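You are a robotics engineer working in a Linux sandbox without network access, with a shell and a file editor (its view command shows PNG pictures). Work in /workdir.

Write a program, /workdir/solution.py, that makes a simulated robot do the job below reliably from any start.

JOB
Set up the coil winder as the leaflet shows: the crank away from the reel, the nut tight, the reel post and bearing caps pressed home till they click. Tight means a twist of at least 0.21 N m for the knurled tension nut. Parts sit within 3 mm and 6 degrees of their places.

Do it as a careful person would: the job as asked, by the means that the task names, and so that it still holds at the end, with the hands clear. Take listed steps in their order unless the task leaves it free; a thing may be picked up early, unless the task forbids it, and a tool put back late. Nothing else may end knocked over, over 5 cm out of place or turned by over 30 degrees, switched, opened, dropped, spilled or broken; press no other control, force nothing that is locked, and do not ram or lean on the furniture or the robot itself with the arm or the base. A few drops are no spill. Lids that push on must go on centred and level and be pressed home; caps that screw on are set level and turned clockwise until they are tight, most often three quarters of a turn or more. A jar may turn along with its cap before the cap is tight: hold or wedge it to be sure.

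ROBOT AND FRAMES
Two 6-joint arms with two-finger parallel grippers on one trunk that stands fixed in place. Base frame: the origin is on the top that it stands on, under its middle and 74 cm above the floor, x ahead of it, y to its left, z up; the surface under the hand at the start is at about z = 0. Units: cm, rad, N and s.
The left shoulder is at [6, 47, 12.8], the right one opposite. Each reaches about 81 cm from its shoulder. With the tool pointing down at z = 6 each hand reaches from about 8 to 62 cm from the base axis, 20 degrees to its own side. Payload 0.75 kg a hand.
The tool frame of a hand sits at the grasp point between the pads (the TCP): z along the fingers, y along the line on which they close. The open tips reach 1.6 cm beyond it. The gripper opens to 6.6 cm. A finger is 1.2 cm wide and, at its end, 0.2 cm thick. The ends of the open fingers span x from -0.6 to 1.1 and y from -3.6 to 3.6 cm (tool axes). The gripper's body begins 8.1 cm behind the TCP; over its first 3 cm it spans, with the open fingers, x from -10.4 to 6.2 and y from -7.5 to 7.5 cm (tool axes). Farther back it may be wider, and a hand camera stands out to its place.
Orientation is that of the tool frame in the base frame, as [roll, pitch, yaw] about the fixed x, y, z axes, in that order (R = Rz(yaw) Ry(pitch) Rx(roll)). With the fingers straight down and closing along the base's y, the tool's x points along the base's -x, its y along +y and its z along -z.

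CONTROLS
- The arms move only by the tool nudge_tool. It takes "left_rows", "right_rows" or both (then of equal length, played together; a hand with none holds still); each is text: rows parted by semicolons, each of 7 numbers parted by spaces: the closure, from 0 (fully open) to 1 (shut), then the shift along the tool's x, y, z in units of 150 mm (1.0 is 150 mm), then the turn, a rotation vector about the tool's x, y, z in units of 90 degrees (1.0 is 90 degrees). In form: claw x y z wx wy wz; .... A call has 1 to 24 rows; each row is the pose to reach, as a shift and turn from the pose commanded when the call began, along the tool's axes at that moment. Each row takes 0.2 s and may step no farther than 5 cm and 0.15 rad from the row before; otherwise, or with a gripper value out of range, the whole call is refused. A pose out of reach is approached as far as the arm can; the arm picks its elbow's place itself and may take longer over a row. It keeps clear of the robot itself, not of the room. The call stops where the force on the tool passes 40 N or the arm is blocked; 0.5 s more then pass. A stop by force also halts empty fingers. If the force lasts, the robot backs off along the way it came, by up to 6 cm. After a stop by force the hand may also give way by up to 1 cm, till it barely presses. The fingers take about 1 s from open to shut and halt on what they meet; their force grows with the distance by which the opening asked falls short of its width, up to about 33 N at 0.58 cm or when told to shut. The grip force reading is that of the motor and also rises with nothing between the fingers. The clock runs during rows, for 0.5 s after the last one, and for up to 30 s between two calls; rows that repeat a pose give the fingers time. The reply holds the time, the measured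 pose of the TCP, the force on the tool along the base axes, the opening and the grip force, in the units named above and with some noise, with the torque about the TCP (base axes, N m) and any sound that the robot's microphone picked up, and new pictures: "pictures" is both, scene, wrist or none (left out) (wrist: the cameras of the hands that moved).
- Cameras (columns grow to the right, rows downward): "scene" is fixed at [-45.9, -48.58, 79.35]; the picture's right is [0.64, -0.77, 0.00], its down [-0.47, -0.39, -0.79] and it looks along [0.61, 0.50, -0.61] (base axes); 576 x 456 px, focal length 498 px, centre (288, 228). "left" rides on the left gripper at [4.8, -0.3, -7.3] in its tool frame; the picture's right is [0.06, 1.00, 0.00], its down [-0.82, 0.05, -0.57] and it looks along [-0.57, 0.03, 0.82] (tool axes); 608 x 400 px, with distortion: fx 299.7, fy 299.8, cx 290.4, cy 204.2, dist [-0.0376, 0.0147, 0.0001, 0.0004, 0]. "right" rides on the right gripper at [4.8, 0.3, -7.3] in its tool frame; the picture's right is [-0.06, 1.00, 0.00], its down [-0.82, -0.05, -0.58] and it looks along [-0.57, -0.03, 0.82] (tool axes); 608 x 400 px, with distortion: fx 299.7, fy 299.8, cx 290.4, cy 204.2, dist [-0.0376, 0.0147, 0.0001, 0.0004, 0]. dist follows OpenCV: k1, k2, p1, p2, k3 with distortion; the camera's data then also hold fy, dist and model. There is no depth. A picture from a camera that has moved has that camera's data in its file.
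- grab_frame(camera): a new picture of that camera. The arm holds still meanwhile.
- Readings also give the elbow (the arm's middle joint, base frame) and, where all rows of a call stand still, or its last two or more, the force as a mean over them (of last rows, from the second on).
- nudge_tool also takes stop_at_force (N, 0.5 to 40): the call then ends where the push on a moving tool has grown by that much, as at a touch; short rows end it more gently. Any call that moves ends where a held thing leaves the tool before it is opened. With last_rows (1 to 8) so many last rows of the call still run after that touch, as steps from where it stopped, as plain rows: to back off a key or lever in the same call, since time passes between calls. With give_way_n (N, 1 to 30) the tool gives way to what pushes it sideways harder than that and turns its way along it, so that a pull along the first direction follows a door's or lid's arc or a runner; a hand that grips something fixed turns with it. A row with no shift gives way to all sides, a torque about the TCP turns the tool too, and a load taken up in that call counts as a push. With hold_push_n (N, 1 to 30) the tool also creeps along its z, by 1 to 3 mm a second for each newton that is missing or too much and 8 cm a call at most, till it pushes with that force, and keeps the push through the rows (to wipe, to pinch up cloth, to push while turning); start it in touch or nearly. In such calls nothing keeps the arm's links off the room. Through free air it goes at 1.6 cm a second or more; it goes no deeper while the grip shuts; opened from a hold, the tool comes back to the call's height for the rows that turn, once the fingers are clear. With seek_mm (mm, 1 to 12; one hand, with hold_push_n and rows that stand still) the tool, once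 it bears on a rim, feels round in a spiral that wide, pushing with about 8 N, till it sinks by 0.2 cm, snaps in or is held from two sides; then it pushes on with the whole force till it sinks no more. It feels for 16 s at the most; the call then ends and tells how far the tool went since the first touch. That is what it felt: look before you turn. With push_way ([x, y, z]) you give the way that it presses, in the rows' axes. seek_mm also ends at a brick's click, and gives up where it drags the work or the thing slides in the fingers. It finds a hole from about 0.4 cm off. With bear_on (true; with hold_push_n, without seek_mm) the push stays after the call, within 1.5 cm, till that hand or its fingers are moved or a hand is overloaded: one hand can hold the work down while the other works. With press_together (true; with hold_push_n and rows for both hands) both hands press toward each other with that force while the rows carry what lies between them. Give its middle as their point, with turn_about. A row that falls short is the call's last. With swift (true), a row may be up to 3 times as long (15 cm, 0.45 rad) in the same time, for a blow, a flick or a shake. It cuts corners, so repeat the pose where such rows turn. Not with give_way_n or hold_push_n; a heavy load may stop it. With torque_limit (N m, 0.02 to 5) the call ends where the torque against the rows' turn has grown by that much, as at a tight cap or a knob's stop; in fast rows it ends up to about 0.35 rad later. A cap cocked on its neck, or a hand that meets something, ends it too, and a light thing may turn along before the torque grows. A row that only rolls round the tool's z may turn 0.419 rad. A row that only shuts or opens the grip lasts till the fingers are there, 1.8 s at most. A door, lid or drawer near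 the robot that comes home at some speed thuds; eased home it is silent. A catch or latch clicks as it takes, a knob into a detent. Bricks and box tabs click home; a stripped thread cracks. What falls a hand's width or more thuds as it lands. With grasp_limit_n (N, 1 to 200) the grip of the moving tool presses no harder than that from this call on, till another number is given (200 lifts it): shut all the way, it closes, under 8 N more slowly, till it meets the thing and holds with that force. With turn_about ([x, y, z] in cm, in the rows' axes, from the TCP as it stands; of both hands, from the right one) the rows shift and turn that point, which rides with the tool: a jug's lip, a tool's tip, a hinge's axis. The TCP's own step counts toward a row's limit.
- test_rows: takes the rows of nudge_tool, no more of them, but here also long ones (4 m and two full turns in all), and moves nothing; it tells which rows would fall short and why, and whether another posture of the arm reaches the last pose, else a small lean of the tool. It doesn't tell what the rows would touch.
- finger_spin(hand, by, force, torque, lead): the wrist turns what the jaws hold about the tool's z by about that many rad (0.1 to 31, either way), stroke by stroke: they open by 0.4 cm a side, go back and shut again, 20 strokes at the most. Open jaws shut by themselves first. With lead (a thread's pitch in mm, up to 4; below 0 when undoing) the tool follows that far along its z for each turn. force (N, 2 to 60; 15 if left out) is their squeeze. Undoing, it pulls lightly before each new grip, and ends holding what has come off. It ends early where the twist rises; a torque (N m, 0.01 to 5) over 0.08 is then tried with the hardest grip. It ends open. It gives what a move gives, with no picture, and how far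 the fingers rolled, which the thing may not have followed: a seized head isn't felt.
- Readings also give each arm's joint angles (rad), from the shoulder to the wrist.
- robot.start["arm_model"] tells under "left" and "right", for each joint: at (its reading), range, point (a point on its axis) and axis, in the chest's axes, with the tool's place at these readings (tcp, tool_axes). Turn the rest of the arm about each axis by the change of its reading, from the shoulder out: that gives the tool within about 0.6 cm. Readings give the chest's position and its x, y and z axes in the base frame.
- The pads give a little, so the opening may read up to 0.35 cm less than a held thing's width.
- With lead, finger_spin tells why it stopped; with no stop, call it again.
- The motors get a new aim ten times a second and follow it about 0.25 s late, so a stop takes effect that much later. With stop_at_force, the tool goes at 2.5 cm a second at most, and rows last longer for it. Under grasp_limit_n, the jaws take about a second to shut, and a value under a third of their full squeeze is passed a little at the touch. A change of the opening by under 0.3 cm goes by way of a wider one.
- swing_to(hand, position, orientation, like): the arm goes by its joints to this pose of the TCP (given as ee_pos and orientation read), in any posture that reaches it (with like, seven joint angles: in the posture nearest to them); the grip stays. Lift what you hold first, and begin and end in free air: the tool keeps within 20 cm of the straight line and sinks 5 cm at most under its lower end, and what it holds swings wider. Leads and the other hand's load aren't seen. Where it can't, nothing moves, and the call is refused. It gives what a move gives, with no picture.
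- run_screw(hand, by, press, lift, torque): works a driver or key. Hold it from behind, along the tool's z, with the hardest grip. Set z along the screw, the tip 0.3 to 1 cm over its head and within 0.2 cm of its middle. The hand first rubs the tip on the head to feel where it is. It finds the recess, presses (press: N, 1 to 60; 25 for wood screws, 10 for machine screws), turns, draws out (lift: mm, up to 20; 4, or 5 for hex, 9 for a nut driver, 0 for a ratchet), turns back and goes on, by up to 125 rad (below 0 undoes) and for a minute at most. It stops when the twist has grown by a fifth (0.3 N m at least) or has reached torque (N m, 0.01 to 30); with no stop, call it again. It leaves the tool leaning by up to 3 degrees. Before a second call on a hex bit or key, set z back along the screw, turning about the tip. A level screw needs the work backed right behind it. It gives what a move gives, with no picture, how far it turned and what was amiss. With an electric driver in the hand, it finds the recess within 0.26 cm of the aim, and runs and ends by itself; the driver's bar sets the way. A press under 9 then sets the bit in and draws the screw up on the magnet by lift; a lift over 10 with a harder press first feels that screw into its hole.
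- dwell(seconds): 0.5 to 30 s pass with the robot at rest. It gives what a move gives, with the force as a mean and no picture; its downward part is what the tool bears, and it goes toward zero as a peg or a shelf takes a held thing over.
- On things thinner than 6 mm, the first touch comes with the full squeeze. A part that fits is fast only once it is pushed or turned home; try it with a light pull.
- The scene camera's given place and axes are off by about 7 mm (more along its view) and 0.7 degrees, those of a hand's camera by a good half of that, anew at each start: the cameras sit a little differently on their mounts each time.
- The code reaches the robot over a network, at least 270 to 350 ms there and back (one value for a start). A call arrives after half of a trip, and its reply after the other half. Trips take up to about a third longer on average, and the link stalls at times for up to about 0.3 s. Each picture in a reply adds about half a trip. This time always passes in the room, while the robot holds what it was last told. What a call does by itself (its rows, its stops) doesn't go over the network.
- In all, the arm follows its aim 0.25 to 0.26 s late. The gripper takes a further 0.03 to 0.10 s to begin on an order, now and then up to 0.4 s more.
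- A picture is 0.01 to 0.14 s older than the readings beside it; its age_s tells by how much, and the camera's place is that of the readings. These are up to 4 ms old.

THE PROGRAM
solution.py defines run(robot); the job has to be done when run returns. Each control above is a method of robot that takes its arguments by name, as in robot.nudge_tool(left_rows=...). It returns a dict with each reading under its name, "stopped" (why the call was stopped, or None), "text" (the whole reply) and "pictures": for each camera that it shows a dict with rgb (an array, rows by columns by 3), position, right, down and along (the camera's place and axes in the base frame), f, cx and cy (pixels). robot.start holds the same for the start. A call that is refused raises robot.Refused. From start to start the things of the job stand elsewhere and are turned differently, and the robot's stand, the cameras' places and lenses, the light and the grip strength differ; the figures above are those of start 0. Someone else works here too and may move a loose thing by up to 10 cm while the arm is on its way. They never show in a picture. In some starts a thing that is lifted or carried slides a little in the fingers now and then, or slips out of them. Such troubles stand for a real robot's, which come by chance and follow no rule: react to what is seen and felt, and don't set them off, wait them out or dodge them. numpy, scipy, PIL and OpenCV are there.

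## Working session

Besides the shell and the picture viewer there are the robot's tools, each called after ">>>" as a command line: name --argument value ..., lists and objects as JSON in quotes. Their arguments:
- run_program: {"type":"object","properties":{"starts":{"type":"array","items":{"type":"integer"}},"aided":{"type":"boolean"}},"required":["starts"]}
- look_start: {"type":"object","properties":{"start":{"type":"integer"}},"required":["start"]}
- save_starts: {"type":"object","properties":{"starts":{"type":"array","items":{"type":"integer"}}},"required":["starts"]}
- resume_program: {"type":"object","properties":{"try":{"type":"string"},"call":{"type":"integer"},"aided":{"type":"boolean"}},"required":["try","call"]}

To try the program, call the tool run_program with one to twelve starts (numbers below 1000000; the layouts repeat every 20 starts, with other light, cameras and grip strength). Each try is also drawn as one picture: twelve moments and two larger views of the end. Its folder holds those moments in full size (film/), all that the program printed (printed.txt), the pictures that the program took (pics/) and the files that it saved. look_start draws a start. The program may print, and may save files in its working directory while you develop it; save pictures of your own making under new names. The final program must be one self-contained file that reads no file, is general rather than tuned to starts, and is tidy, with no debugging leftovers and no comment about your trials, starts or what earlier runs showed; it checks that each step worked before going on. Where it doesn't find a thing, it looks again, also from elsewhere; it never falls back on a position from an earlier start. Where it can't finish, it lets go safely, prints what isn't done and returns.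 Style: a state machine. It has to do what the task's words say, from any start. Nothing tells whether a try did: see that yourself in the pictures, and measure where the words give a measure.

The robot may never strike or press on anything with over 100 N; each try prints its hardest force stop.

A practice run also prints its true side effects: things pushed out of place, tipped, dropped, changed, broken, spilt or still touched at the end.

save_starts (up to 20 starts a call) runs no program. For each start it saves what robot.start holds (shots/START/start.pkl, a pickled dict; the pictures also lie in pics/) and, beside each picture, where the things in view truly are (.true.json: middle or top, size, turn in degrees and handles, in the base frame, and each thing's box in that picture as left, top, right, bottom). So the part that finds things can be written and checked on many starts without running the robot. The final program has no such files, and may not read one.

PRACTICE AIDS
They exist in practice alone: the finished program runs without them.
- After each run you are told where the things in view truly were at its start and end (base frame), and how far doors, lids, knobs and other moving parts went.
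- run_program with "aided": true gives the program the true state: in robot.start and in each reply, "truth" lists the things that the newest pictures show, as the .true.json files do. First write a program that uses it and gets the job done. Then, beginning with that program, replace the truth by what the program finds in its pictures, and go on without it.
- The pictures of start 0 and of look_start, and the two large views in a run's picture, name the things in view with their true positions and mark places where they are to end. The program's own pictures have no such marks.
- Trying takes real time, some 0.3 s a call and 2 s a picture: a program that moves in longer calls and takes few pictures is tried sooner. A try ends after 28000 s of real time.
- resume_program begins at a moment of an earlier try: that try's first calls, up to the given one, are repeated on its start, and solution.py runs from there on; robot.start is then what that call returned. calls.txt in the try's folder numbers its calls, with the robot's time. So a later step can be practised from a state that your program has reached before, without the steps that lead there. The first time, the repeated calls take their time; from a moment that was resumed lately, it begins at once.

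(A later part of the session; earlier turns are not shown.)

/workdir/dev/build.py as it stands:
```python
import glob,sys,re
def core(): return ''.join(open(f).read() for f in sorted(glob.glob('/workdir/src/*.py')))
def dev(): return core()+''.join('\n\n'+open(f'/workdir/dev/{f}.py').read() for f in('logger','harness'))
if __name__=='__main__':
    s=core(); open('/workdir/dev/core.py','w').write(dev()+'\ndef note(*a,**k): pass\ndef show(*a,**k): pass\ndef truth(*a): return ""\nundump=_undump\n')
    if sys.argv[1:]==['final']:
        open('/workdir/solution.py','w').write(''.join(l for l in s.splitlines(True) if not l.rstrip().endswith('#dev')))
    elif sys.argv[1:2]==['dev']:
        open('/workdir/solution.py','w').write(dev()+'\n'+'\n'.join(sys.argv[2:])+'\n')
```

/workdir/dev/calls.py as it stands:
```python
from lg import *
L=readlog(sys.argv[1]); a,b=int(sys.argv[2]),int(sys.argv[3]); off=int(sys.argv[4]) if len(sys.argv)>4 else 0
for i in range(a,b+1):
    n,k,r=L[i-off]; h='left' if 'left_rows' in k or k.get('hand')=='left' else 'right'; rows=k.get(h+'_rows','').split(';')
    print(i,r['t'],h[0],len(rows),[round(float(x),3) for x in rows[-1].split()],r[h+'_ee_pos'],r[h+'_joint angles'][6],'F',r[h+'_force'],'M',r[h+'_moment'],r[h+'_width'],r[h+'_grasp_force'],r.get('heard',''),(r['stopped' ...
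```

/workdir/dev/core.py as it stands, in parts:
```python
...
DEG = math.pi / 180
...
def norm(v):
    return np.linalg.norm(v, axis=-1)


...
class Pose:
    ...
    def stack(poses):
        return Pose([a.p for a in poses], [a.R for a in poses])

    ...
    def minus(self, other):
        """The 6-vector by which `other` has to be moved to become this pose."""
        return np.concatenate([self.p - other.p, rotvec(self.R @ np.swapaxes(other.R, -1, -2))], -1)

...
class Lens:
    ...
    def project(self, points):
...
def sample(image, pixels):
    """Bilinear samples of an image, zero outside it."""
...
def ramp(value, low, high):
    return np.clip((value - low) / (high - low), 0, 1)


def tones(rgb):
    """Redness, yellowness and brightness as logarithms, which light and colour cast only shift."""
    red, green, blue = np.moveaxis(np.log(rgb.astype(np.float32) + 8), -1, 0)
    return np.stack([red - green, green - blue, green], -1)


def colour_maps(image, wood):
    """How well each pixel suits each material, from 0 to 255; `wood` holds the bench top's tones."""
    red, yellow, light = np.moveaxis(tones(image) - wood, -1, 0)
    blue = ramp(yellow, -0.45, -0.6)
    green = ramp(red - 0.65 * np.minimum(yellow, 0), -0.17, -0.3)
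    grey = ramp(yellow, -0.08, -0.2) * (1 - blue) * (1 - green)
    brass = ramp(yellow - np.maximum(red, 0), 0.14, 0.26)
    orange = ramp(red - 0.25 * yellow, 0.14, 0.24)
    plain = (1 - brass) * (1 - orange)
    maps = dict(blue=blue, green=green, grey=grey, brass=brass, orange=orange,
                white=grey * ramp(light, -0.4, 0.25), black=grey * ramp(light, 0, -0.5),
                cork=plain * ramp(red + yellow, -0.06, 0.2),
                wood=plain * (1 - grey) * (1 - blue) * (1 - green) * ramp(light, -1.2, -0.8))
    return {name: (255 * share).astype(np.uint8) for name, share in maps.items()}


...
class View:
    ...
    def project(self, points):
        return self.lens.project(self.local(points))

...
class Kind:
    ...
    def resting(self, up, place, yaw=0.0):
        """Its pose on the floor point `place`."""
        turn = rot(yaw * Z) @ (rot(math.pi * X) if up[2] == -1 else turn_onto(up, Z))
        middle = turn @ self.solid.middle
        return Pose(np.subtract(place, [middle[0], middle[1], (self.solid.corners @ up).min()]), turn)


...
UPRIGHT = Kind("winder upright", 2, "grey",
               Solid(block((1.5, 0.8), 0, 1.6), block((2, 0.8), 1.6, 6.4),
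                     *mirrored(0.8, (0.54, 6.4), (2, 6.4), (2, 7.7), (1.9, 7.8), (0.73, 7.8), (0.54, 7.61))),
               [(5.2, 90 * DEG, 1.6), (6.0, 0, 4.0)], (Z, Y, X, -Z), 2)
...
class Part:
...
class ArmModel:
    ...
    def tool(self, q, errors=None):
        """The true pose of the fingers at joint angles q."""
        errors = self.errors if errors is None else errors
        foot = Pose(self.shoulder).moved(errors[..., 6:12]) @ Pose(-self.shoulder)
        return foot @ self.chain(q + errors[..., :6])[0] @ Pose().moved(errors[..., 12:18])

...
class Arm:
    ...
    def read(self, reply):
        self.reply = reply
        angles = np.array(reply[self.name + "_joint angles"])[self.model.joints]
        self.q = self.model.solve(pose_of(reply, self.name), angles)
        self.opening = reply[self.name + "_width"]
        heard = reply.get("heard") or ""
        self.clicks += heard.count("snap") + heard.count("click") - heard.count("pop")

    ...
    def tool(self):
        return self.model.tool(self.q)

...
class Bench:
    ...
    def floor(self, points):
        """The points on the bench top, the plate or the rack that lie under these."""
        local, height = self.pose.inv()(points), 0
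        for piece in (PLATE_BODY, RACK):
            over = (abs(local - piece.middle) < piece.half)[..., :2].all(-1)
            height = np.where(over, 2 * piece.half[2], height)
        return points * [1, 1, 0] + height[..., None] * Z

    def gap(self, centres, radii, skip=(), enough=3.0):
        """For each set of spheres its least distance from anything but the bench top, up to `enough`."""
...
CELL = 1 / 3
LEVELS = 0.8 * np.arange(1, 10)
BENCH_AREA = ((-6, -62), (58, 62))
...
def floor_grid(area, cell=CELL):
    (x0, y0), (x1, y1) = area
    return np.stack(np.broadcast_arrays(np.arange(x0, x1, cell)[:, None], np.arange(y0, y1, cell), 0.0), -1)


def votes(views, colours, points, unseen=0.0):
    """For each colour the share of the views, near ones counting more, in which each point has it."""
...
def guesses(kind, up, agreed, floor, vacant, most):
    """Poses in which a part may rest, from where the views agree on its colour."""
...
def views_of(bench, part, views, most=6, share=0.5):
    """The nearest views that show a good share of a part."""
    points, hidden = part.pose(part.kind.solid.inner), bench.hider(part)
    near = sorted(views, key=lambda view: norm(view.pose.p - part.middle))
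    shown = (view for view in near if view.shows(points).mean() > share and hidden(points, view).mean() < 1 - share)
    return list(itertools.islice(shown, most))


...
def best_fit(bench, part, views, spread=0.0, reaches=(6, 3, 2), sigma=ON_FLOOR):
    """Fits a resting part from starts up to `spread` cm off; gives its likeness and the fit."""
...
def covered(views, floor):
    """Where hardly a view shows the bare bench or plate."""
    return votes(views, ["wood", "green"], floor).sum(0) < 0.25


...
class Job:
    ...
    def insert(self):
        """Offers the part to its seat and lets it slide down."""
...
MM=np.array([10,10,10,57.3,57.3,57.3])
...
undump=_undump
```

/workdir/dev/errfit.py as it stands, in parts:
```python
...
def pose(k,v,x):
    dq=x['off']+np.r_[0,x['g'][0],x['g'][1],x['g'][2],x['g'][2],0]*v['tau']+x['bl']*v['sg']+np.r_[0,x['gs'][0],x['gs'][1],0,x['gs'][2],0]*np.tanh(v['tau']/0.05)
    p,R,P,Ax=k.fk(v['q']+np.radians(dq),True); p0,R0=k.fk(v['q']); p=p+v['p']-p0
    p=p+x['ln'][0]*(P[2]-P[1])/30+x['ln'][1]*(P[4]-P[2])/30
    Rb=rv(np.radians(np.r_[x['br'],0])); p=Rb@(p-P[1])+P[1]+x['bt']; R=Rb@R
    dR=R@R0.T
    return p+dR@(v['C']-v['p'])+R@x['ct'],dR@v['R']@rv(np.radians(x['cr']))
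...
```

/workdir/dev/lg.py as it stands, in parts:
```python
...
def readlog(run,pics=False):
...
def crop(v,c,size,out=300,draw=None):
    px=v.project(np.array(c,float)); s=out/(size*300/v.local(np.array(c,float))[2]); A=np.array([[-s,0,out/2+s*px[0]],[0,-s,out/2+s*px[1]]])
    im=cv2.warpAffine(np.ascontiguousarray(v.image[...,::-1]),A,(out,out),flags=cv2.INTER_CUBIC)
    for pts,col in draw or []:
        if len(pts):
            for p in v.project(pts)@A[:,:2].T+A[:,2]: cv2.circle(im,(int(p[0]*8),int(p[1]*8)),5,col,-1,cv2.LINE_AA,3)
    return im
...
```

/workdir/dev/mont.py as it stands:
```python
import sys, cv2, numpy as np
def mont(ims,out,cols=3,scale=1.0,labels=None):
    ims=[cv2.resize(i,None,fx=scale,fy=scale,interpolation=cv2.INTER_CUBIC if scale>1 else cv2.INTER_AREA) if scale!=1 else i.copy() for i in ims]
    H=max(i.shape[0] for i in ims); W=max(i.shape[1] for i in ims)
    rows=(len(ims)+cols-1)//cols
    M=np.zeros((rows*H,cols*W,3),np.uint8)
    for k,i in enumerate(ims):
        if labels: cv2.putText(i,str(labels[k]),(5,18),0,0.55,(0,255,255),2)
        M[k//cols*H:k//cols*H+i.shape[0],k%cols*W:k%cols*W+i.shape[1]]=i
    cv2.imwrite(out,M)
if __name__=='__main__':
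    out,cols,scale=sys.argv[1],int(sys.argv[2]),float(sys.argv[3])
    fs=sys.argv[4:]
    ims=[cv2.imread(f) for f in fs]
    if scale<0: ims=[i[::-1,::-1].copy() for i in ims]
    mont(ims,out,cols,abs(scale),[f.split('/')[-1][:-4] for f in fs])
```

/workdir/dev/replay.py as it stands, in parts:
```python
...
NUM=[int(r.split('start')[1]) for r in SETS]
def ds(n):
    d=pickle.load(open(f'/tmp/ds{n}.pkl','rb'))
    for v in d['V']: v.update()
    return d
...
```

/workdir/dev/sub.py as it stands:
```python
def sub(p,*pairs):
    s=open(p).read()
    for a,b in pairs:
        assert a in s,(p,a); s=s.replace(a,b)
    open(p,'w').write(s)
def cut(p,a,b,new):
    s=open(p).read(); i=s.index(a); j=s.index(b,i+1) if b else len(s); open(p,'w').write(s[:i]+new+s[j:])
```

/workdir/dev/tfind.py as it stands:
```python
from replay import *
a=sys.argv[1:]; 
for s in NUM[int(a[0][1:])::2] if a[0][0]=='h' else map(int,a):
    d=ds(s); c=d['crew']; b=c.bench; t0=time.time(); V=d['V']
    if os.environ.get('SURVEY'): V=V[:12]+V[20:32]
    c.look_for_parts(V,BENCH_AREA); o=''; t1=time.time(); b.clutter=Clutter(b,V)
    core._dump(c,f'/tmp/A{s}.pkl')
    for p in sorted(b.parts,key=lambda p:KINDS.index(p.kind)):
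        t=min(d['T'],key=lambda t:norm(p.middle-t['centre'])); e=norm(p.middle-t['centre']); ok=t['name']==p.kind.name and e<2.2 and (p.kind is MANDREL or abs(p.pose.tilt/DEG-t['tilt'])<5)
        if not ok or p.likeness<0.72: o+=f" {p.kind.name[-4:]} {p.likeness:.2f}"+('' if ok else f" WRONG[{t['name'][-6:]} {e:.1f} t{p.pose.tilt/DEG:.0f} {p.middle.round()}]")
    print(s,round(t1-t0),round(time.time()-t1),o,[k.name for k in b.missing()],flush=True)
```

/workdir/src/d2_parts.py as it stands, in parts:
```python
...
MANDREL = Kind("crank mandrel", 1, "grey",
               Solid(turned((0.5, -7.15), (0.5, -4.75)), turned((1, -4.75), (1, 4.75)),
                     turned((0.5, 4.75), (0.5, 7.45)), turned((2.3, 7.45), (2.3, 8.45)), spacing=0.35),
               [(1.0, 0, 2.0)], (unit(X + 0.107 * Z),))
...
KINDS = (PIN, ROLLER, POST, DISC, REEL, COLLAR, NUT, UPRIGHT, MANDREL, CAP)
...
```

```bash
cd /workdir && cat > /tmp/c.py <<'E'
from replay import *
ims=[]
for s,c0 in ((51,(41.1,5.3)),(53,(40.9,14.7)),(3,(40,7.5)),(7,(42.2,26.6))):
    d=ds(s); c=core.undump(f'/tmp/A{s}.pkl',None); b=c.bench; V=d['V']
    t=min(d['T'],key=lambda t:norm(np.subtract(t['centre'][:2],c0)))
    b.parts=[p for p in b.parts if norm(p.middle-t['centre'])>2.5]
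    off=np.median([p.middle-min(d['T'],key=lambda t:norm(p.middle-t['centre']))['centre'] for p in b.parts if norm(p.middle-t['centre'])<25],0)
    best=None
    for dy in (0,90,180,270):
        p=Part(UPRIGHT,UPRIGHT.resting(Z if t['tilt']<5 else X,np.r_[np.add(t['centre'],off)[:2],0],(t['yaw']+dy)*DEG)); near=views_of(b,p,V); sc,f=best_fit(b,p,near,0.3)
        if not best or f.support>best[1].support: best=sc,f,near
    sc,f,near=best; print(s,sc,f.support,[round(float(votes([v],['grey'],f.pose(UPRIGHT.solid.inner)).mean()),2) for v in near])
    for v in near: print('   ',np.percentile(tones(sample(v.image,v.project(f.pose(UPRIGHT.solid.inner))))-v.arm.wood,[25,75],axis=0).T.round(2).tolist())
    ims.append(np.hstack([crop(v,p.middle,16,220) for v in near]))
    row=[]
    for v in near:
        r,y,l=np.moveaxis(tones(v.image)-v.arm.wood,-1,0); w=copy.copy(v); w.image=np.repeat((255*ramp(r+y,0.1,-0.5)).astype(np.uint8)[...,None],3,2); row.append(crop(w,p.middle,16,220))
    ims.append(np.hstack(row))
cv2.imwrite('v/m.jpg',np.vstack(ims))
E
./py /tmp/c.py
```

```text
51 0.8112859129905701 0.8112859026488379 [0.39, 0.3, 0.36, 0.42, 0.61, 0.98]
    [[-0.18, -0.02], [-0.28, -0.08], [-0.3, -0.01]]
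    [[-0.06, -0.03], [-0.16, -0.1], [-0.32, -0.22]]
    [[-0.15, -0.03], [-0.21, -0.11], [-0.37, -0.23]]
    [[-0.12, -0.03], [-0.18, -0.09], [-0.4, -0.18]]
    [[-0.15, -0.05], [-0.2, -0.12], [-0.28, -0.07]]
    [[-0.19, -0.15], [-0.28, -0.23], [-0.2, 0.07]]
53 0.7708421349525452 0.7708421489724736 [0.25, 0.36, 0.54, 0.67, 0.61, 0.56]
    [[-0.16, -0.05], [-0.24, -0.1], [-2.88, -0.3]]
    [[-0.19, -0.03], [-0.28, -0.07], [-0.53, 0.2]]
    [[-0.19, -0.06], [-0.28, -0.09], [-0.41, 0.24]]
    [[-0.2, -0.04], [-0.29, -0.09], [-0.24, 0.44]]
    [[-0.2, -0.05], [-0.28, -0.09], [-0.4, 0.27]]
    [[-0.12, -0.07], [-0.19, -0.12], [-0.44, -0.38]]
3 0.7976540327072144 0.7976540380225208 [0.32, 0.22, 0.51, 0.86, 0.34, 0.92]
    [[-0.15, -0.04], [-0.18, -0.08], [-0.36, -0.2]]
    [[-0.14, -0.02], [-0.21, -0.07], [-0.41, -0.25]]
    [[-0.18, -0.04], [-0.29, -0.09], [-0.36, -0.16]]
    [[-0.2, -0.13], [-0.26, -0.22], [-0.31, -0.05]]
    [[-0.12, -0.04], [-0.19, -0.08], [-0.37, -0.16]]
    [[-0.19, -0.1], [-0.26, -0.19], [-0.37, -0.13]]
7 0.760451078414917 0.7604510833636797 [0.21, 0.52, 0.27, 0.51, 0.45, 0.14]
    [[-0.13, -0.03], [-0.22, -0.08], [-0.28, 0.03]]
    [[-0.19, -0.08], [-0.29, -0.13], [-0.14, -0.12]]
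    [[-0.08, -0.03], [-0.14, -0.05], [-0.43, -0.24]]
    [[-0.19, -0.03], [-0.28, -0.06], [-0.4, -0.11]]
    [[-0.24, -0.1], [-0.32, -0.16], [-3.04, -0.13]]
    [[-0.03, -0.02], [-0.04, -0.03], [-0.44, -0.39]]
```

View /workdir/v/m.jpg

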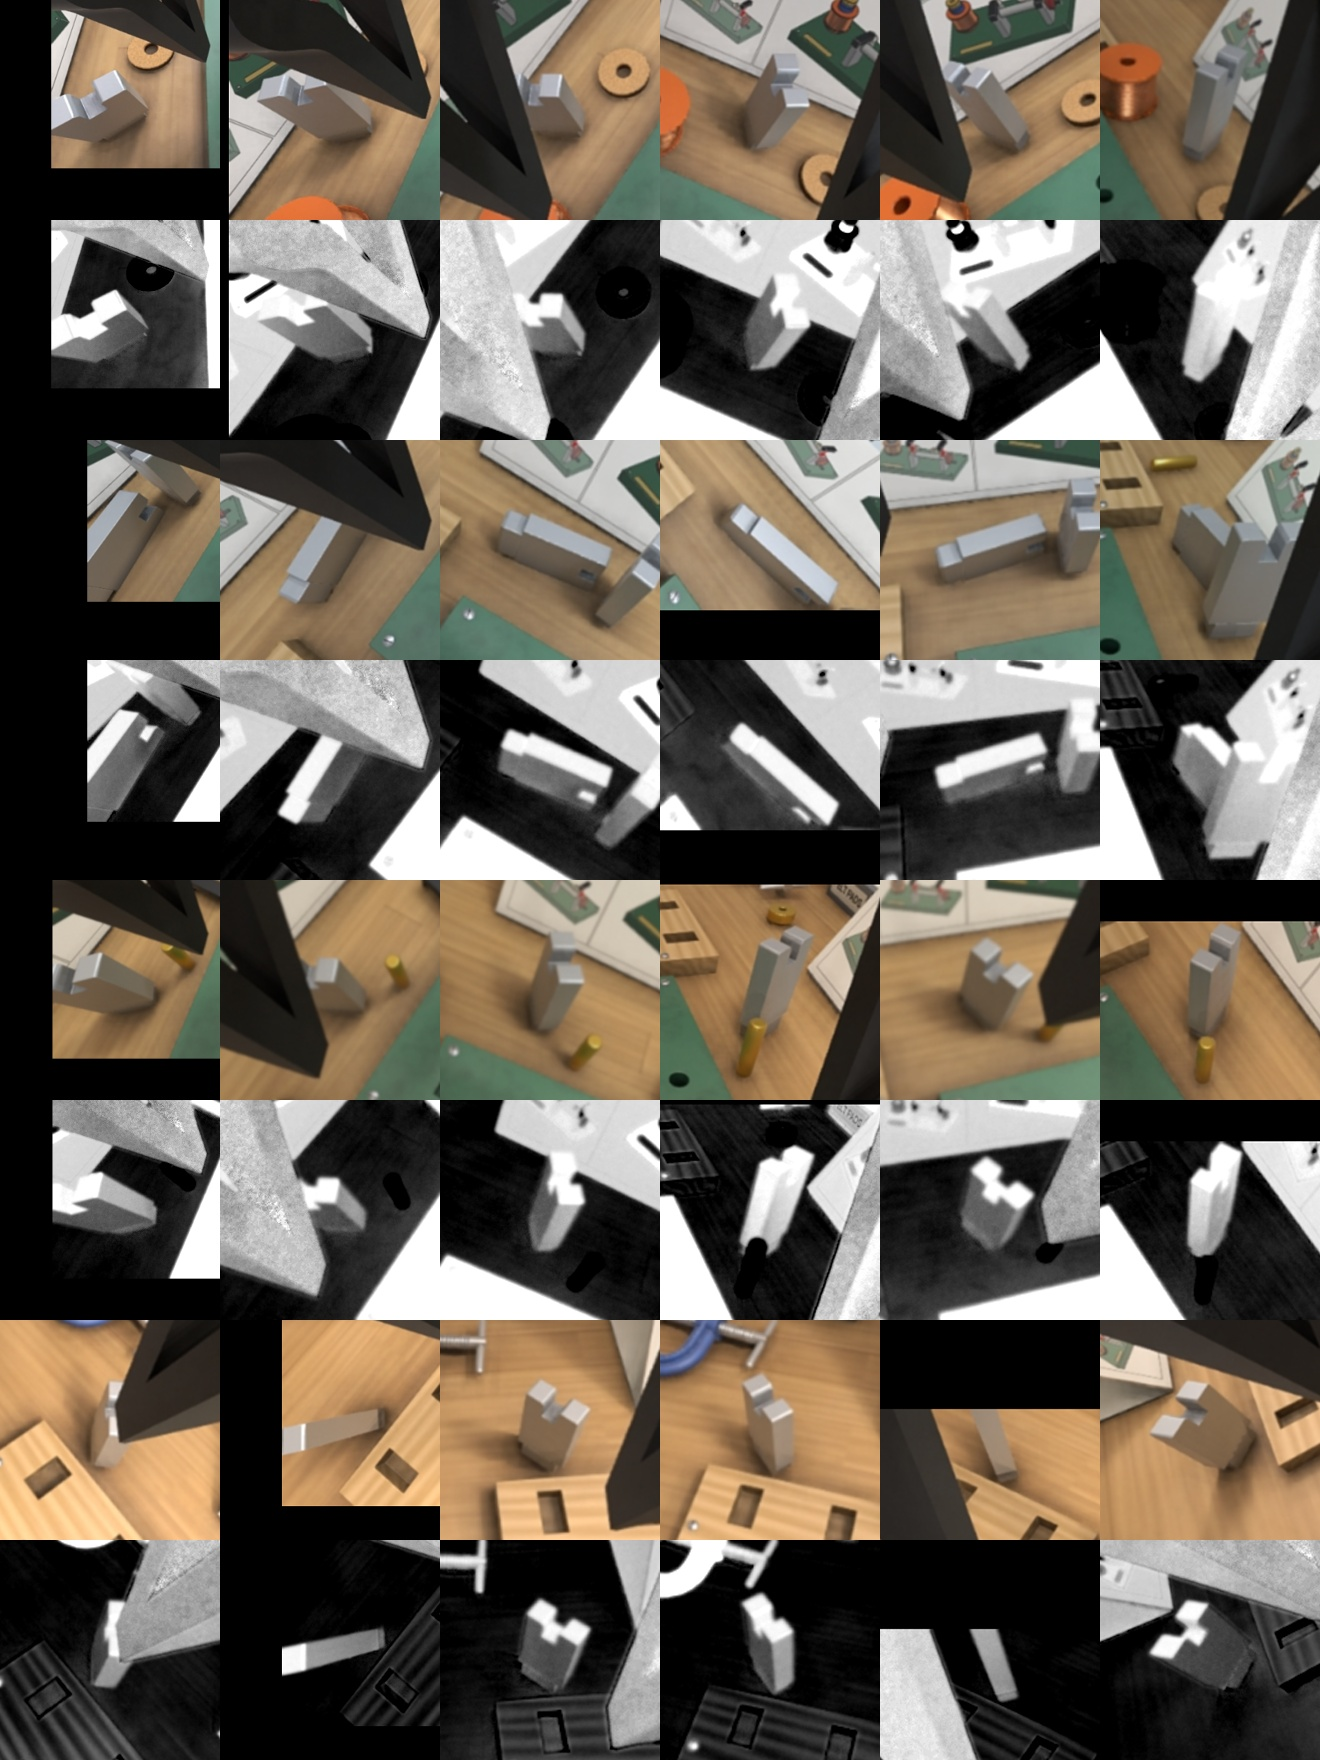

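```bash
cd /workdir && cat dev/sub.py; python3 - <<'E'
import sys; sys.path.insert(0,'dev')
from sub import *
sub('b_camera','''    grey = ramp(yellow, -0.08, -0.2) * (1 - blue) * (1 - green)
''','''    grey = ramp(yellow, -0.08, -0.2) * (1 - blue) * (1 - green)
    metal = ramp(red + yellow, -0.03, -0.13) * (1 - blue) * (1 - green)
''')
sub('b_camera','grey=grey, brass','metal=metal, brass')
s=open('src/d2_parts.py').read().replace('"grey"','"metal"'); open('src/d2_parts.py','w').write(s)
E
python3 dev/build.py; cat > /tmp/c.py <<'E'
from replay import *
for s in NUM[int(sys.argv[1])::2]:
    d=ds(s); b=d['crew'].bench; V=d['V']; floor=b.floor(floor_grid(BENCH_AREA)); cols=list({k.colour for k in KINDS})
    agreed=dict(zip(cols,np.stack([votes(V,cols,floor+h*Z) for h in LEVELS],1)))
    bulk = CELL * ndimage.distance_transform_edt(covered(V, floor)) > 4
    vacant = (CELL * ndimage.distance_transform_edt(~bulk) > 4)& (b.gap((floor + 0.9 * Z).reshape(-1, 1, 3), np.zeros(1)) > 0).reshape(bulk.shape)
    o=[]
    for pw in (1,2,3):
      oo=''
      for k in KINDS:
        if k is MANDREL: continue
        G={}
        for t in d['T']:
            if t['name']!=k.name: continue
            ui=min(range(len(k.ups)),key=lambda i:abs(k.resting(k.ups[i],(0,0,0))(k.solid.middle)[2]-t['centre'][2])+0.01*i+abs(k.resting(k.ups[i],(0,0,0)).tilt/DEG-t['tilt'])/100)
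            if ui not in G: G[ui]=[g(k.solid.middle) for g in guesses(k,k.ups[ui],agreed[k.colour]**pw,floor,vacant,30)]
            e=norm(np.reshape(G[ui],(-1,3))-t['centre']); r=int(np.argmax(e<1.7)) if (e<1.7).any() else 99
            if r>=k.count+1: oo+=f" {k.name[-4:]}{r}"
      o.append(oo)
    print(s,' |'.join(o),flush=True)
E
./py /tmp/c.py 0 & ./py /tmp/c.py 1; wait
```

```text
def sub(p,*pairs):
    s=open(p).read()
    for a,b in pairs:
        assert a in s,(p,a); s=s.replace(a,b)
    open(p,'w').write(s)
def cut(p,a,b,new):
    s=open(p).read(); i=s.index(a); j=s.index(b,i+1) if b else len(s); open(p,'w').write(s[:i]+new+s[j:])
1  | ller4 ight4 | ller3 ller7 ight4
0  disc3 ight5 | ller3 ight6 | ller4 post2 ight5 ight10
3  ight9 | post2 ight4 ight13 | ller5 post2 ight10 ight17
2  post2 | ller3 post4 | ller4 post7
7  ight6 | ller4 ight19 | ller5 ller3 ight4 ight99
5  ight8 ight5 | ight12 | ller4 ight21 ight3  cap4
13  post2 ight6 ight15 | ller4 ller3 post2 ight99 ight22 | ller7 ller6 post3 ight99 ight21
10  post4 | ller3 post2 | ller3 ller4 post3 ight5
19  ight4 |  pin3 ller3 ight3 ight5 |  pin3 ller5 ller4  nut2 ight11 ight12
17  post31 ight3 | ller3 post31 ight4 | ller3 ller5 post34 ight3 ight9  cap5
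46  disc2 ight3 | post2 ight5 | ller4 post4 ight5 ight8
44  post2 ight4 | ller4 post2 llar7 ight10 | ller4 post2 llar6 ight14 ight5
49  post3 disc6 | ller4 post8 | ller5 ller3 post12
48  post2 ight5 | ller3 post2 ight3 | ller4 post4 ight5 ight3
52  ight10 | ller4 post2 llar5 ight20 | ller3 ller4 post4 llar5 ight99
51  post2 ight16 | post2 ight99  cap4 | ller4 ller3 post4 ight99 ight3  cap9
55  ight6 | ller3 ight4 | ller4 ight4
54  disc3 ight4 |  pin4 post2 ight5 |  pin4 ller3 ller4 post3 llar4 ight14
58  disc6 ight10 | ller3 post2 ight3 ight14 | ller4 post3 ight5 ight18  cap3
56  | | ller3 post2 ight4
53  post2 disc2 ight7 ight15 | ller3 post2 ight99 ight17 | ller7 ller8 post5 ight99 ight18
42  disc2 | ller3 post4 | ller4 post4Traceback (most recent call last):
  File "<stdin>", line 3, in <module>
  File "/workdir/dev/sub.py", line 2, in sub
    s=open(p).read()
      ~~~~^^^
FileNotFoundError: [Errno 2] No such file or directory: 'b_camera'
```

```bash
cd /workdir && cat >> dev/sub.py <<'E'
def S(f,a,b): sub(f'/workdir/src/{f}.py',(a,b))
def C(f,a,b,new): cut(f'/workdir/src/{f}.py',a,b,new)
E
python3 - <<'E'
import sys; sys.path.insert(0,'dev')
from sub import *
S('b_camera','''    grey = ramp(yellow, -0.08, -0.2) * (1 - blue) * (1 - green)
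''','''    grey = ramp(yellow, -0.08, -0.2) * (1 - blue) * (1 - green)
    metal = ramp(red + yellow, -0.03, -0.13) * (1 - blue) * (1 - green)
''')
S('b_camera','grey=grey, brass','metal=metal, brass')
S('d2_parts','"grey"','"metal"')
E
python3 dev/build.py; sed -i 's/for pw in (1,2,3)/for pw in (1,2)/' /tmp/c.py;  ./py /tmp/c.py 0 & ./py /tmp/c.py 1; wait
```

```text
1  | ller4
0  disc3 | ller3
3  |
2  | ller3
7  | ller4
5  |
13  | ller4 ller3
10  | ller3
19  |  pin3 ller3
17  post30 | ller3 post30
46  disc2 |
44  | ller4 llar7
49  disc6 | ller4
48  | ller3
52  | ller4 llar5
51  |  cap4
55  ight3 | ller3
54  disc3 |  pin4
58  disc6 | ller3
56  |
53  disc2 | ller3
42  disc2 | ller3
```

```bash
cd /workdir && (./py dev/tfind.py h0 >/tmp/o0 2>&1 &) ; ./n 019_start13 85 116 "has\|found";  ./py dev/calls.py 019_start13 106 114 | cut -c1-200; echo; ./n 019_start10 80 112 "has\|found"; python3 dev/mont.py v/m.jpg 3 0.5 $(ls runs/019_start13/dbg/* | awk -F/ '$4>="0085" && $4<"0116"' | grep -v exam) $(ls runs/019_start10/dbg/* | awk -F/ '$4>="0080" && $4<"0104"'| grep -v exam)
```

```text
90 247s between 0.75 44 [-0.47 -0. -0. -0. 0. 0.09] T[-6.01 5.41 -0.02] y-86.0 t90
92 250s closed 1.07 31.80 [-0.13 -1.03 0.21 -0.27 -0.15 -0.28]
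95 260s expected T[-8.13 3.87 -5.51] y87.0 t179 lean 54.42 [0.8 0.13 -0.58] 1.07
95 260s held [0.74 0.74 0.21 0.13 0.11 0.14 0.09 0.13 0.01] [-1.73 0.58 -3.72 -0.07 0.16 -0.1]
95 260s plate 1.00 26 [-0.68 -0.56 -0. -0. 0. 0.02]
99 264s settled [0.37 -1.1 3.94 -0.33 -0.3 -0.27]
100 265s sunk 2.24 [0.3 -1.35 22.38 -0.29 -0.63 -0.31] [-1.8, -0.6, 10.0] 0
108 276s settled [0.64 -0.99 3.63 0.06 -0.63 -0.53]
109 277s sunk 2.22 [0.73 -0.97 22.23 -0.27 -0.73 -0.41] [-1.0, -1.7, 9.2] 0
114 285s SETBACK insert a pose is out of the left arm's reach
116 289s expected T[-4.45 5.76 -6.76] y88.0 t179 lean 54.35 [0.8 0.13 -0.58] 1.07
116 289s held [0.36 0.3 0.56 0.81 0.88 0.2 0.26 0.22 -0.02] [-1.73 -0.52 4.35 0. 0.7 0.01]
116 289s plate 1.00 26 [-0.47 -0.12 0. -0. -0. -0.01]
116 289s SETBACK insert a pose is out of the left arm's reach
106 274.2 l 1 [1.0, -0.007, 0.001, 0.002, -0.004, 0.001, 0.0] [31.46, 0.07, 7.75] -1.194 F [3.7, -17.6, -3.3] M [0.14, 0.03, 0.33] 1.07 31.9  
107 275.3 l 1 [1.0, -0.02, -0.001, 0.008, -0.001, -0.002, 0.0] [31.48, -0.03, 7.74] -1.19 F [2.6, -16.6, -0.2] M [0.2, -0.08, 0.3] 1.07 32.2  
108 276.4 l 1 [1.0, -0.076, -0.008, 0.044, 0.006, 0.0, 0.012] [31.45, -0.07, 7.74] -1.185 F [0.3, -10.3, 7.3] M [0.24, -0.07, 0.33] 1.07 31.9  
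109 277.4 l 1 [1.0, -0.021, 0.005, 0.014, 0.002, -0.005, -0.006] [31.46, -0.07, 7.75] -1.18 F [-1.0, -1.7, 9.2] M [0.31, -0.25, 0.2] 1.07 32.1  
110 280.1 l 9 [1.0, 0.063, -0.002, -0.044, -0.01, 0.005, -0.004] [31.48, -0.05, 7.74] -1.18 F [1.4, -10.9, -0.1] M [0.12, -0.12, 0.01] 1.07 32.3  
111 281.5 l 3 [1.0, -0.02, 0.004, 0.017, 0.002, -0.005, 0.001] [31.48, -0.05, 7.74] -1.178 F [1.1, -5.8, 3.4] M [0.2, -0.23, 0.13] 1.07 32.2  
112 282.5 l 1 [1.0, -0.033, 0.001, 0.019, 0.008, 0.002, 0.001] [31.48, -0.05, 7.75] -1.178 F [-2.4, 13.5, 6.8] M [-0.09, -0.13, -0.25] 1.07 31.8  
113 284.0 l 3 [1.0, 0.065, 0.003, -0.033, -0.008, 0.002, -0.008] [31.48, -0.06, 7.74] -1.178 F [1.8, -5.1, 0.8] M [0.13, -0.15, 0.05] 1.07 32.3  
114 285.2 l 2 [1.0, 0.083, -0.001, -0.06, 0.002, -0.003, -0.002] [31.32, 0.13, 8.02] -1.208 F [0.5, 0.5, -7.0] M [-0.16, -0.05, -0.28] 1.07 32.0  

81 227s between 0.64 85 [0.14 0.33 0.01 0. -0. 0.] T[3.05 2.06 0.01] y-151.0 t0
83 230s closed 1.06 33.10 [0.26 -0.55 -0.61 -0.07 -0.19 0.23]
86 241s expected T[1.52 2.78 0.47] y107.0 t0 lean 34.66 [0.29 0.49 -0.82] 1.06
86 241s held [0.23 0.71 0.89 0.76 0.65 0.68 0.47 0.26 0.34] [0.02 -0.22 -0.52 0.23 0.07 -0.17]
86 241s plate 0.98 131 [0.2 -0.22 -0. -0. -0. 0.02]
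90 246s settled [-0.03 0.03 0.2 0.07 0.24 0.25]
92 248s sunk 1.59 [3.25 0.83 15.85 0.46 -0.71 -0.55] [-0.6, -1.1, 11.7] 0
101 260s settled [0.74 -0.07 -0.01 -0.15 -0.29 -0.04]
104 264s SETBACK insert a pose is out of the right arm's reach
106 267s expected T[2.06 3.89 -0.45] y107.0 t0 lean 34.55 [0.28 0.49 -0.82] 1.06
106 267s held [0.26 0.75 0.88 0.76 0.63 0.73 0.46 0.41 0.28] [-0.05 -0.01 -0.12 0.05 -0.08 -0.05]
106 267s plate 0.96 132 [0.22 -0.29 -0.01 -0. -0. -0.02]
110 271s settled [0.94 -0.11 0.72 -0.01 -0.04 0.09]
112 274s sunk 1.44 [2.33 1.13 14.39 0.39 -0.46 -0.39] [-0.7, -5.5, 11.5] 0
```

View /workdir/v/m.jpg

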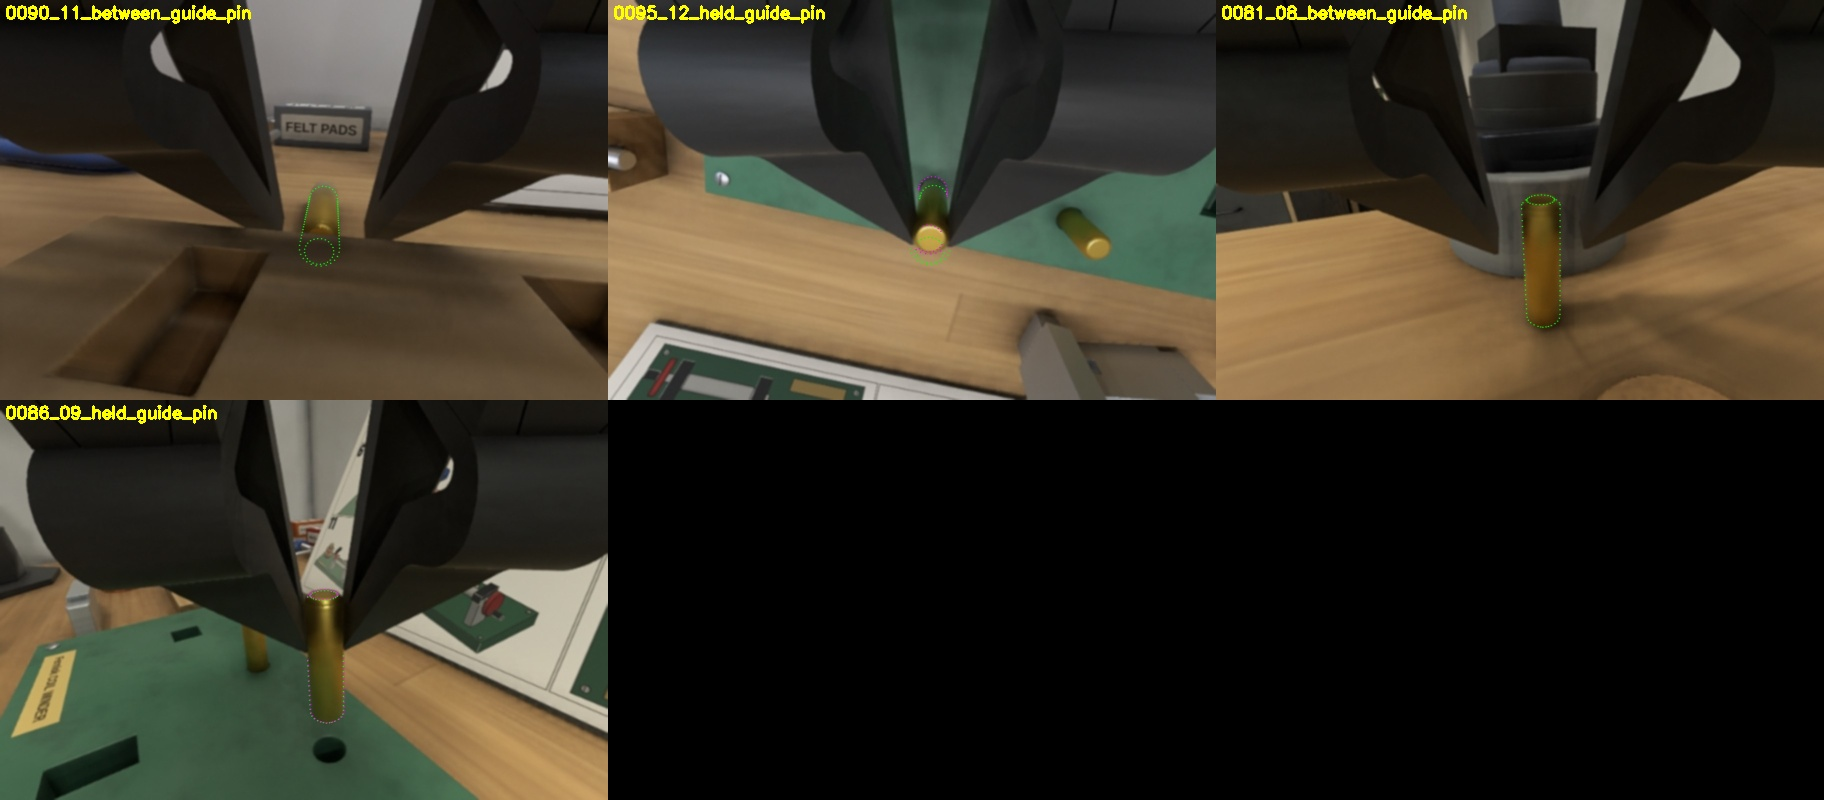

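```bash
cd /workdir && grep found runs/019_start13/notes.txt | cut -c9-110 | sed 's/  */ /g' | head -14; cat > dev/ins.py <<'E'
from lg import *
run=sys.argv[1]; a,b=int(sys.argv[2]),int(sys.argv[3]); L=readlog(run)
f=[f for f in sorted(glob.glob(f'/workdir/runs/{run}/ck/*insert.pkl')) if int(os.path.basename(f)[:4])<=a][-1]; j=core.undump(f,None); arm=j.move.arm; h=arm.name
for i in range(a,b+1):
    n,k,r=L[i]; arm.read(r); row=np.array(k.get(h+'_rows','0 0 0 0 0 0 0').split(';')[-1].split(),float)
    print(i,((arm.tool@arm.held).minus(j.seat)*MM).round(1),'cmd',(arm.tool.R@row[1:4]*150).round(1),'F',r[h+'_force'],r.get('heard',''),arm.q.round(2) if i==a else '')
E
./py dev/ins.py 019_start10 86 104; ./py dev/ins.py 019_start13 96 96
```

```text
 found blue collar 0.93 [41.52 44.09 0.6 ] 0.00 T[-12.18 5.1 0. ] y86.0 t0
 found bearing cap 0.88 [ 16.73 -29.04 0.9 ] 0.00 T[-4.3 2.38 -0.03] y158.0 t0
 found cork brake disc 0.88 [18.69 29.78 0.4 ] 0.01 T[-10.94 3.25 0.01] y74.0 t0
 found bearing cap 0.84 [ 22.43 -18.21 0.9 ] 0.00 T[-5.25 3.09 -0.01] y84.0 t0
 found guide roller 0.81 [ 34.78 -39.32 1. ] 0.00 T[-2.8 5.16 -0.01] y165.0 t0
 found crank mandrel 0.80 [ 33.58 -23.55 3. ] 90.00 T[-4.81 -5.49 0. ] y-90.0 t8
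 found copper wire reel 0.79 [24.99 39.42 2. ] 0.01 T[-11.93 2.76 -0.01] y102.0 t0
 found guide roller 0.79 [ 16.19 -13.17 1. ] 0.00 T[-5.88 2.7 0.01] y158.0 t0
 found reel post 0.78 [17.28 21.44 4.7 ] 0.00 T[-9.84 2.58 -0.02] y4.0 t0
 found knurled tension nut 0.71 [31.59 48.63 0.7 ] 0.00 T[-12.88 3.65 -0. ] y-92.0 t0
 found guide pin 0.71 [23.08 18.28 2.3 ] 0.00 T[-9.76 3.17 0.01] y50.0 t0
 found winder upright 0.82 [41.3 8.17 3.9 ] 0.01 T[-9.04 5.26 -0.02] y-96.0 t0
 found guide pin 0.66 [44.76 29.78 0.6 ] 90.00 T[-11.64 5.23 -0.01] y-86.0 t90
 found winder upright 0.61 [41.89 14.15 2. ] 90.00 T[-9.88 5.51 -0. ] y10.0 t90
86 [-0.7 -0.3 33.9 -0.3 -0.1 -0.1] cmd [  84.2   29.1 -209.4] F [-1.2, -0.8, 1.5]  [1.03 0.19 1.94 0.04 0.38 0.  ]
87 [-0.3  0.3 27.9 -0.3 -0.2 -0. ] cmd [ 1.1 -0.5 -6.7] F [1.0, 2.7, 5.0]  
88 [-0.8  1.2 24.3  0.3  0.1  0.2] cmd [ 0.4 -0.5 -3.7] F [0.5, 2.0, 4.4]  
89 [-0.7  0.3 21.1  0.2  0.1  0.2] cmd [ 0.3 -0.2 -2.8] F [0.1, 1.6, 4.1]  
90 [-0.2  0.1 18.7  0.1  0.2  0.2] cmd [ 0.5  1.1 -1.3] F [-0.2, -0.9, 3.7]  
91 [ 2.8 -0.3 16.   0.1 -0.5 -0.4] cmd [-0.6 -1.6 -8.5] F [0.4, 0.2, 8.5]  
92 [ 3.8  1.2 15.9  0.5 -0.7 -0.6] cmd [-0.2  0.1 -2.7] F [-0.6, -1.1, 11.7]  
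93 [ 3.8  0.5 16.   0.2 -0.8 -0.7] cmd [2.4 0.6 7.2] F [0.2, -0.8, 1.5]  
94 [ 3.7  0.4 16.   0.1 -0.9 -0.7] cmd [ 0.1 -1.1  0.4] F [-1.3, -0.3, 1.9]  
95 [ 3.8  1.2 15.9  0.5 -0.8 -0.1] cmd [-1.8  0.1 -7.6] F [0.6, -1.1, 10.6]  
96 [ 3.9  1.3 16.   0.4 -1.2 -0.1] cmd [ 3.2  3.3 13.1] F [-0.4, -1.6, -1.3]  
97 [ 0.5 -2.4 25.9 -0.7 -0.  -0.4] cmd [-2.3  2.  21. ] F [-0.2, 1.1, -8.1]  
98 [ 0.6  0.2 28.3  0.1 -0.1 -0.5] cmd [-2.6 -0.5 -7.7] F [1.5, 2.6, 0.0]  
99 [-0.6 -0.5 24.3  0.  -0.  -0.2] cmd [ -1.9  -2.1 -11.4] F [1.1, 1.8, 3.9]  
100 [-0.6  0.6 20.6 -0.1 -0.2  0.1] cmd [ 0.6  2.6 -0.9] F [0.7, -1.6, 1.9]  
101 [-0.4  0.8 18.5 -0.1 -0.3 -0. ] cmd [-0.8 -1.7 -4.1] F [1.7, 0.8, 3.9]  
102 [-0.4  0.6 11.3 -0.   0.  -0.2] cmd [-0.1 -0.8 -7.6] F [1.7, 1.7, 4.1]  
103 [-0.4  0.9  3.7  0.1  0.1 -0.2] cmd [ 0.1 -0.3 -7.2] F [1.3, 1.7, 4.2]  
104 [ 0.   1.2  0.2  0.1  0.1 -0.2] cmd [ 0.1 -0.3 -7.6] F [-1.1, -3.7, 10.1]  
96 [-0.9  1.7 27.7  0.1  0.2  0.2] cmd [ 5.6 -2.5 -3.1] F [-3.9, 13.8, 1.3]  [ 1.4   0.71  1.3  -1.04  1.38 -1.21]
```

```bash
cd /workdir && W=140 ./n 019_start7 160 290 "has\|found\|settled" | head -40; ./py dev/ins.py 019_start7 182 205;  cat /tmp/o0
```

```text
164 372s between 0.75 202 [-0.31 -0.06 -0.02 0.01 -0.01 0.] T[4.43 -2.41 -0.57] y48.0 t0
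166 375s closed 1.12 22.70 [0.34 0.19 0.22 0.01 0.15 0.01]
168 379s expected T[3.47 -0.87 0.11] y-1.0 t0 lean 0.43 [-0. 0.01 -1.] 1.12
168 379s held [0.44 0.42 0.82 0.7 0.59 0.55 0.5 0.43 0.37] [0.29 0.53 0.65 -0.38 0.18 -0.01]
168 379s plate 0.97 70 [-0.37 -0.1 -0. -0. -0. -0.01]
176 388s sunk 1.35 [0.09 0.23 13.55 -0.08 -0.1 -0.1] [1.8, -3.3, 4.2] 0
187 402s sunk 1.49 [0.39 -1.17 14.89 -0.37 -0.27 -0.09] [0.1, 0.2, 9.2] 0
198 417s sunk 1.45 [0.83 -1.16 14.45 -0.39 -0.52 0.13] [4.4, -7.5, 12.8] 0
204 426s expected T[2.65 -0.2 0.89] y-2.0 t4 lean 0.74 [-0.01 0.01 -1.] 1.12
204 426s held [0.47 0.49 0.57 0.62 0.62 0.59 0.48 0.4 0.34] [2.2 -0.35 2.16 -0.12 0.21 -0.]
204 426s plate 0.98 71 [-0.22 -0.1 -0. -0. -0. -0.02]
210 433s sunk 1.38 [1.27 0.54 13.78 -0.68 -0.18 0.03] [-2.1, 3.0, 1.4] 0
222 449s sunk 1.22 [2.38 -2.45 12.22 -0.68 -0.45 0.2] [3.1, -3.3, 11.4] 0
234 464s sunk 1.17 [0.6 -1.88 11.68 -0.64 -0.15 -0.11] [2.9, -3.4, 10.7] 0
236 468s sunk 1.16 [1.39 -2.8 11.64 -0.46 0.22 0.09] [-6.2, 10.5, -3.1] 0
238 473s sunk 1.14 [1.88 -2.9 11.35 -0.43 0.29 0.49] [-2.5, 6.2, 0.8] 0
243 481s SETBACK insert the reel post did not go into its seat
245 485s expected T[2.16 2.11 3.2] y-23.0 t14 lean 0.71 [-0.01 -0.01 -1.] 1.11
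245 485s held [0.34 0.33 0.47 0.35 0.38 0.31 0.3 0.35 0.43] [1.34 0.01 -0.48 0.25 0.77 -0.02]
250 491s set down -0.12
258 516s foot [0.45, 0.44, 0.36, 0.54, 0.42, 0.41, 0.33, 0.43, 0.39] [-12.6, -11.9, 8.0, 16.7, 30.3, 31.3, -41.0, -31.3, -16.6] 98
258 516s == plan reel post left -1.17 1.20 2.80 lean 0.00 0.00 True [28.41 8.74 0.9]
260 530s look 0.82 204 [0.91 8.14 -0.01 -0.01 0. 0.] T[2.73 0.69 -0.12] y-22.0 t0
263 544s foot [0.39, 0.43, 0.41, 0.36, 0.51, 0.53, 0.52, 0.39, 0.49] [19.6, 33.2, 39.8, -41.9, -22.3, -21.8, -22.0, -14.1, 19.7] 97
263 544s == plan reel post left -1.20 1.20 2.80 lean 0.01 0.00 True [28.41 8.74 0.9]
264 550s look 0.82 208 [1.12 -0.12 -0.01 -0.01 0. -0.] T[2.88 0.77 -0.61] y-22.0 t0
270 557s between 0.77 202 [-0.19 -0.37 -0.01 -0. -0. 0.] T[2.88 0.77 -0.61] y-22.0 t0
272 560s closed 1.09 22.60 [-0.24 -0.36 -0.65 -0.14 -0.16 0.06]
274 564s expected T[3.96 -1.18 0.29] y0.0 t1 lean 0.54 [-0. 0.01 -1.] 1.09
274 564s held [0.43 0.41 0.81 0.72 0.49 0.46 0.36 0.39 0.37] [-0.33 0.03 0.41 0.11 0.12 -0.01]
274 564s plate 0.97 66 [-0.06 -0.13 -0. -0. -0. -0.01]
281 572s sunk 1.28 [0.5 -0.16 12.83 0.04 0.06 0.04] [-1.0, 0.4, 6.1] 0
288 581s sunk 0.06 [0.59 -0.86 0.58 -0.24 -0.13 0.15] [-0.4, -0.3, 7.8] 0
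289 583s HEARD snap
289 583s pressed [0.37 -0.23 -0.55 0.11 0.07 0.26] [-4.6, 8.1, -1.6] 1
289 583s pressed [0.37 -0.23 -0.55 0.11 0.07 0.26] [-4.6, 8.1, -1.6] 1
182 [-0.8  2.5 22.6 -0.1  0.   0.3] cmd [ -0.7   0.  -11.9] F [2.2, -2.2, 0.1]  [ 1.05  0.34  1.52 -0.02  1.23 -0.02]
183 [-0.5  1.5 22.5 -0.1 -0.3  0.2] cmd [ 0.7 -3.1 -0.4] F [-1.7, 3.8, 0.8]  
184 [-1.4  0.8 19.  -0.1 -0.1 -0.1] cmd [-1.9  2.  -6.2] F [0.3, -0.8, 2.6]  
185 [-1.4  0.5 16.3 -0.  -0.1 -0.1] cmd [ 0.3  0.4 -3.5] F [1.7, -0.6, 3.3]  
186 [-1.4  0.3 14.9 -0.1 -0.1 -0.1] cmd [-0.1  0.1 -2.8] F [-0.7, -0.1, 7.0]  
187 [-0.6 -0.7 14.9 -0.4 -0.3 -0.1] cmd [-0.   0.  -1.3] F [0.1, 0.2, 9.2]  
188 [-0.2 -1.1 15.  -0.4 -0.3 -0.1] cmd [ 0.2 -0.8  9.6] F [0.7, -0.3, -1.4]  
189 [-0.3 -1.1 14.9 -0.4 -0.3 -0.1] cmd [ 1.  -1.2 -2.6] F [-0.1, -0.2, 2.1]  
190 [ 0.6 -2.3 14.6 -0.8 -0.4 -0.1] cmd [-1.3  2.  -7.1] F [0.5, -0.5, 8.4]  
191 [ 0.7 -2.3 14.7 -0.8 -0.4 -0.1] cmd [ 2.7 -3.7 10.2] F [1.6, -2.7, 0.1]  
192 [-0.9  0.9 26.1  0.2  0.2 -0. ] cmd [ 0.4  0.2 21.5] F [1.0, -2.6, -8.1]  
193 [ 1.5 -2.7 28.1 -0.1 -0.   1.4] cmd [  1.8  -2.3 -12.4] F [-5.7, 11.0, -2.7]  
194 [ 1.6 -3.2 24.2 -0.4 -0.2  1.6] cmd [-2.5  3.  -5.3] F [-1.4, 1.0, 1.1]  
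195 [ 0.6 -2.5 19.4  0.   0.1  1.6] cmd [-0.7  0.9 -6. ] F [0.0, 1.4, 1.3]  
196 [ 0.2 -1.7 16.5  0.2  0.2  1.6] cmd [0.5 0.1 5. ] F [2.4, -3.0, -1.6]  
197 [ 1.4 -3.2 14.6 -0.4 -0.2  1.5] cmd [ -1.    0.7 -11.5] F [3.9, -5.1, 8.9]  
198 [ 2.  -3.3 14.4 -0.4 -0.5  1.6] cmd [-0.1  0.1 -2.3] F [4.4, -7.5, 12.8]  
199 [ 1.4 -2.4 14.8 -0.4 -0.5  1.6] cmd [ 0.7 -0.8  9.6] F [6.2, -10.4, 4.7]  
200 [ 1.4 -2.5 14.8 -0.5 -0.6  1.9] cmd [-0.1  0.1 -2.2] F [-1.3, 4.2, 0.0]  
201 [ 1.3 -2.5 14.7 -0.5 -0.6  1.4] cmd [ 0.8 -1.4 -3.7] F [-0.9, 3.4, 6.2]  
202 [ 1.3 -2.6 14.8 -0.6 -0.6  1.4] cmd [-0.3  0.3  7. ] F [6.9, -9.4, 3.4]  
203 [ 0.  -2.3 28.3  0.1  0.   1.4] cmd [ 1.8 -1.5 20. ] F [-0.6, 1.3, -6.4]  
204 [-0.7  0.4 29.1  0.6  0.3 -0.2] cmd [0.  4.3 2.2] F [3.7, -7.4, -4.8]  
205 [ 1.7 -0.2 28.2  0.2 -0.  -1.5] cmd [ 1.6 -0.2 -3. ] F [7.2, -13.2, -1.6]  
0 13 1  []
2 40 1   pin 0.59 post 0.59 llar 0.63  nut 0.64 ight 0.67 []
```

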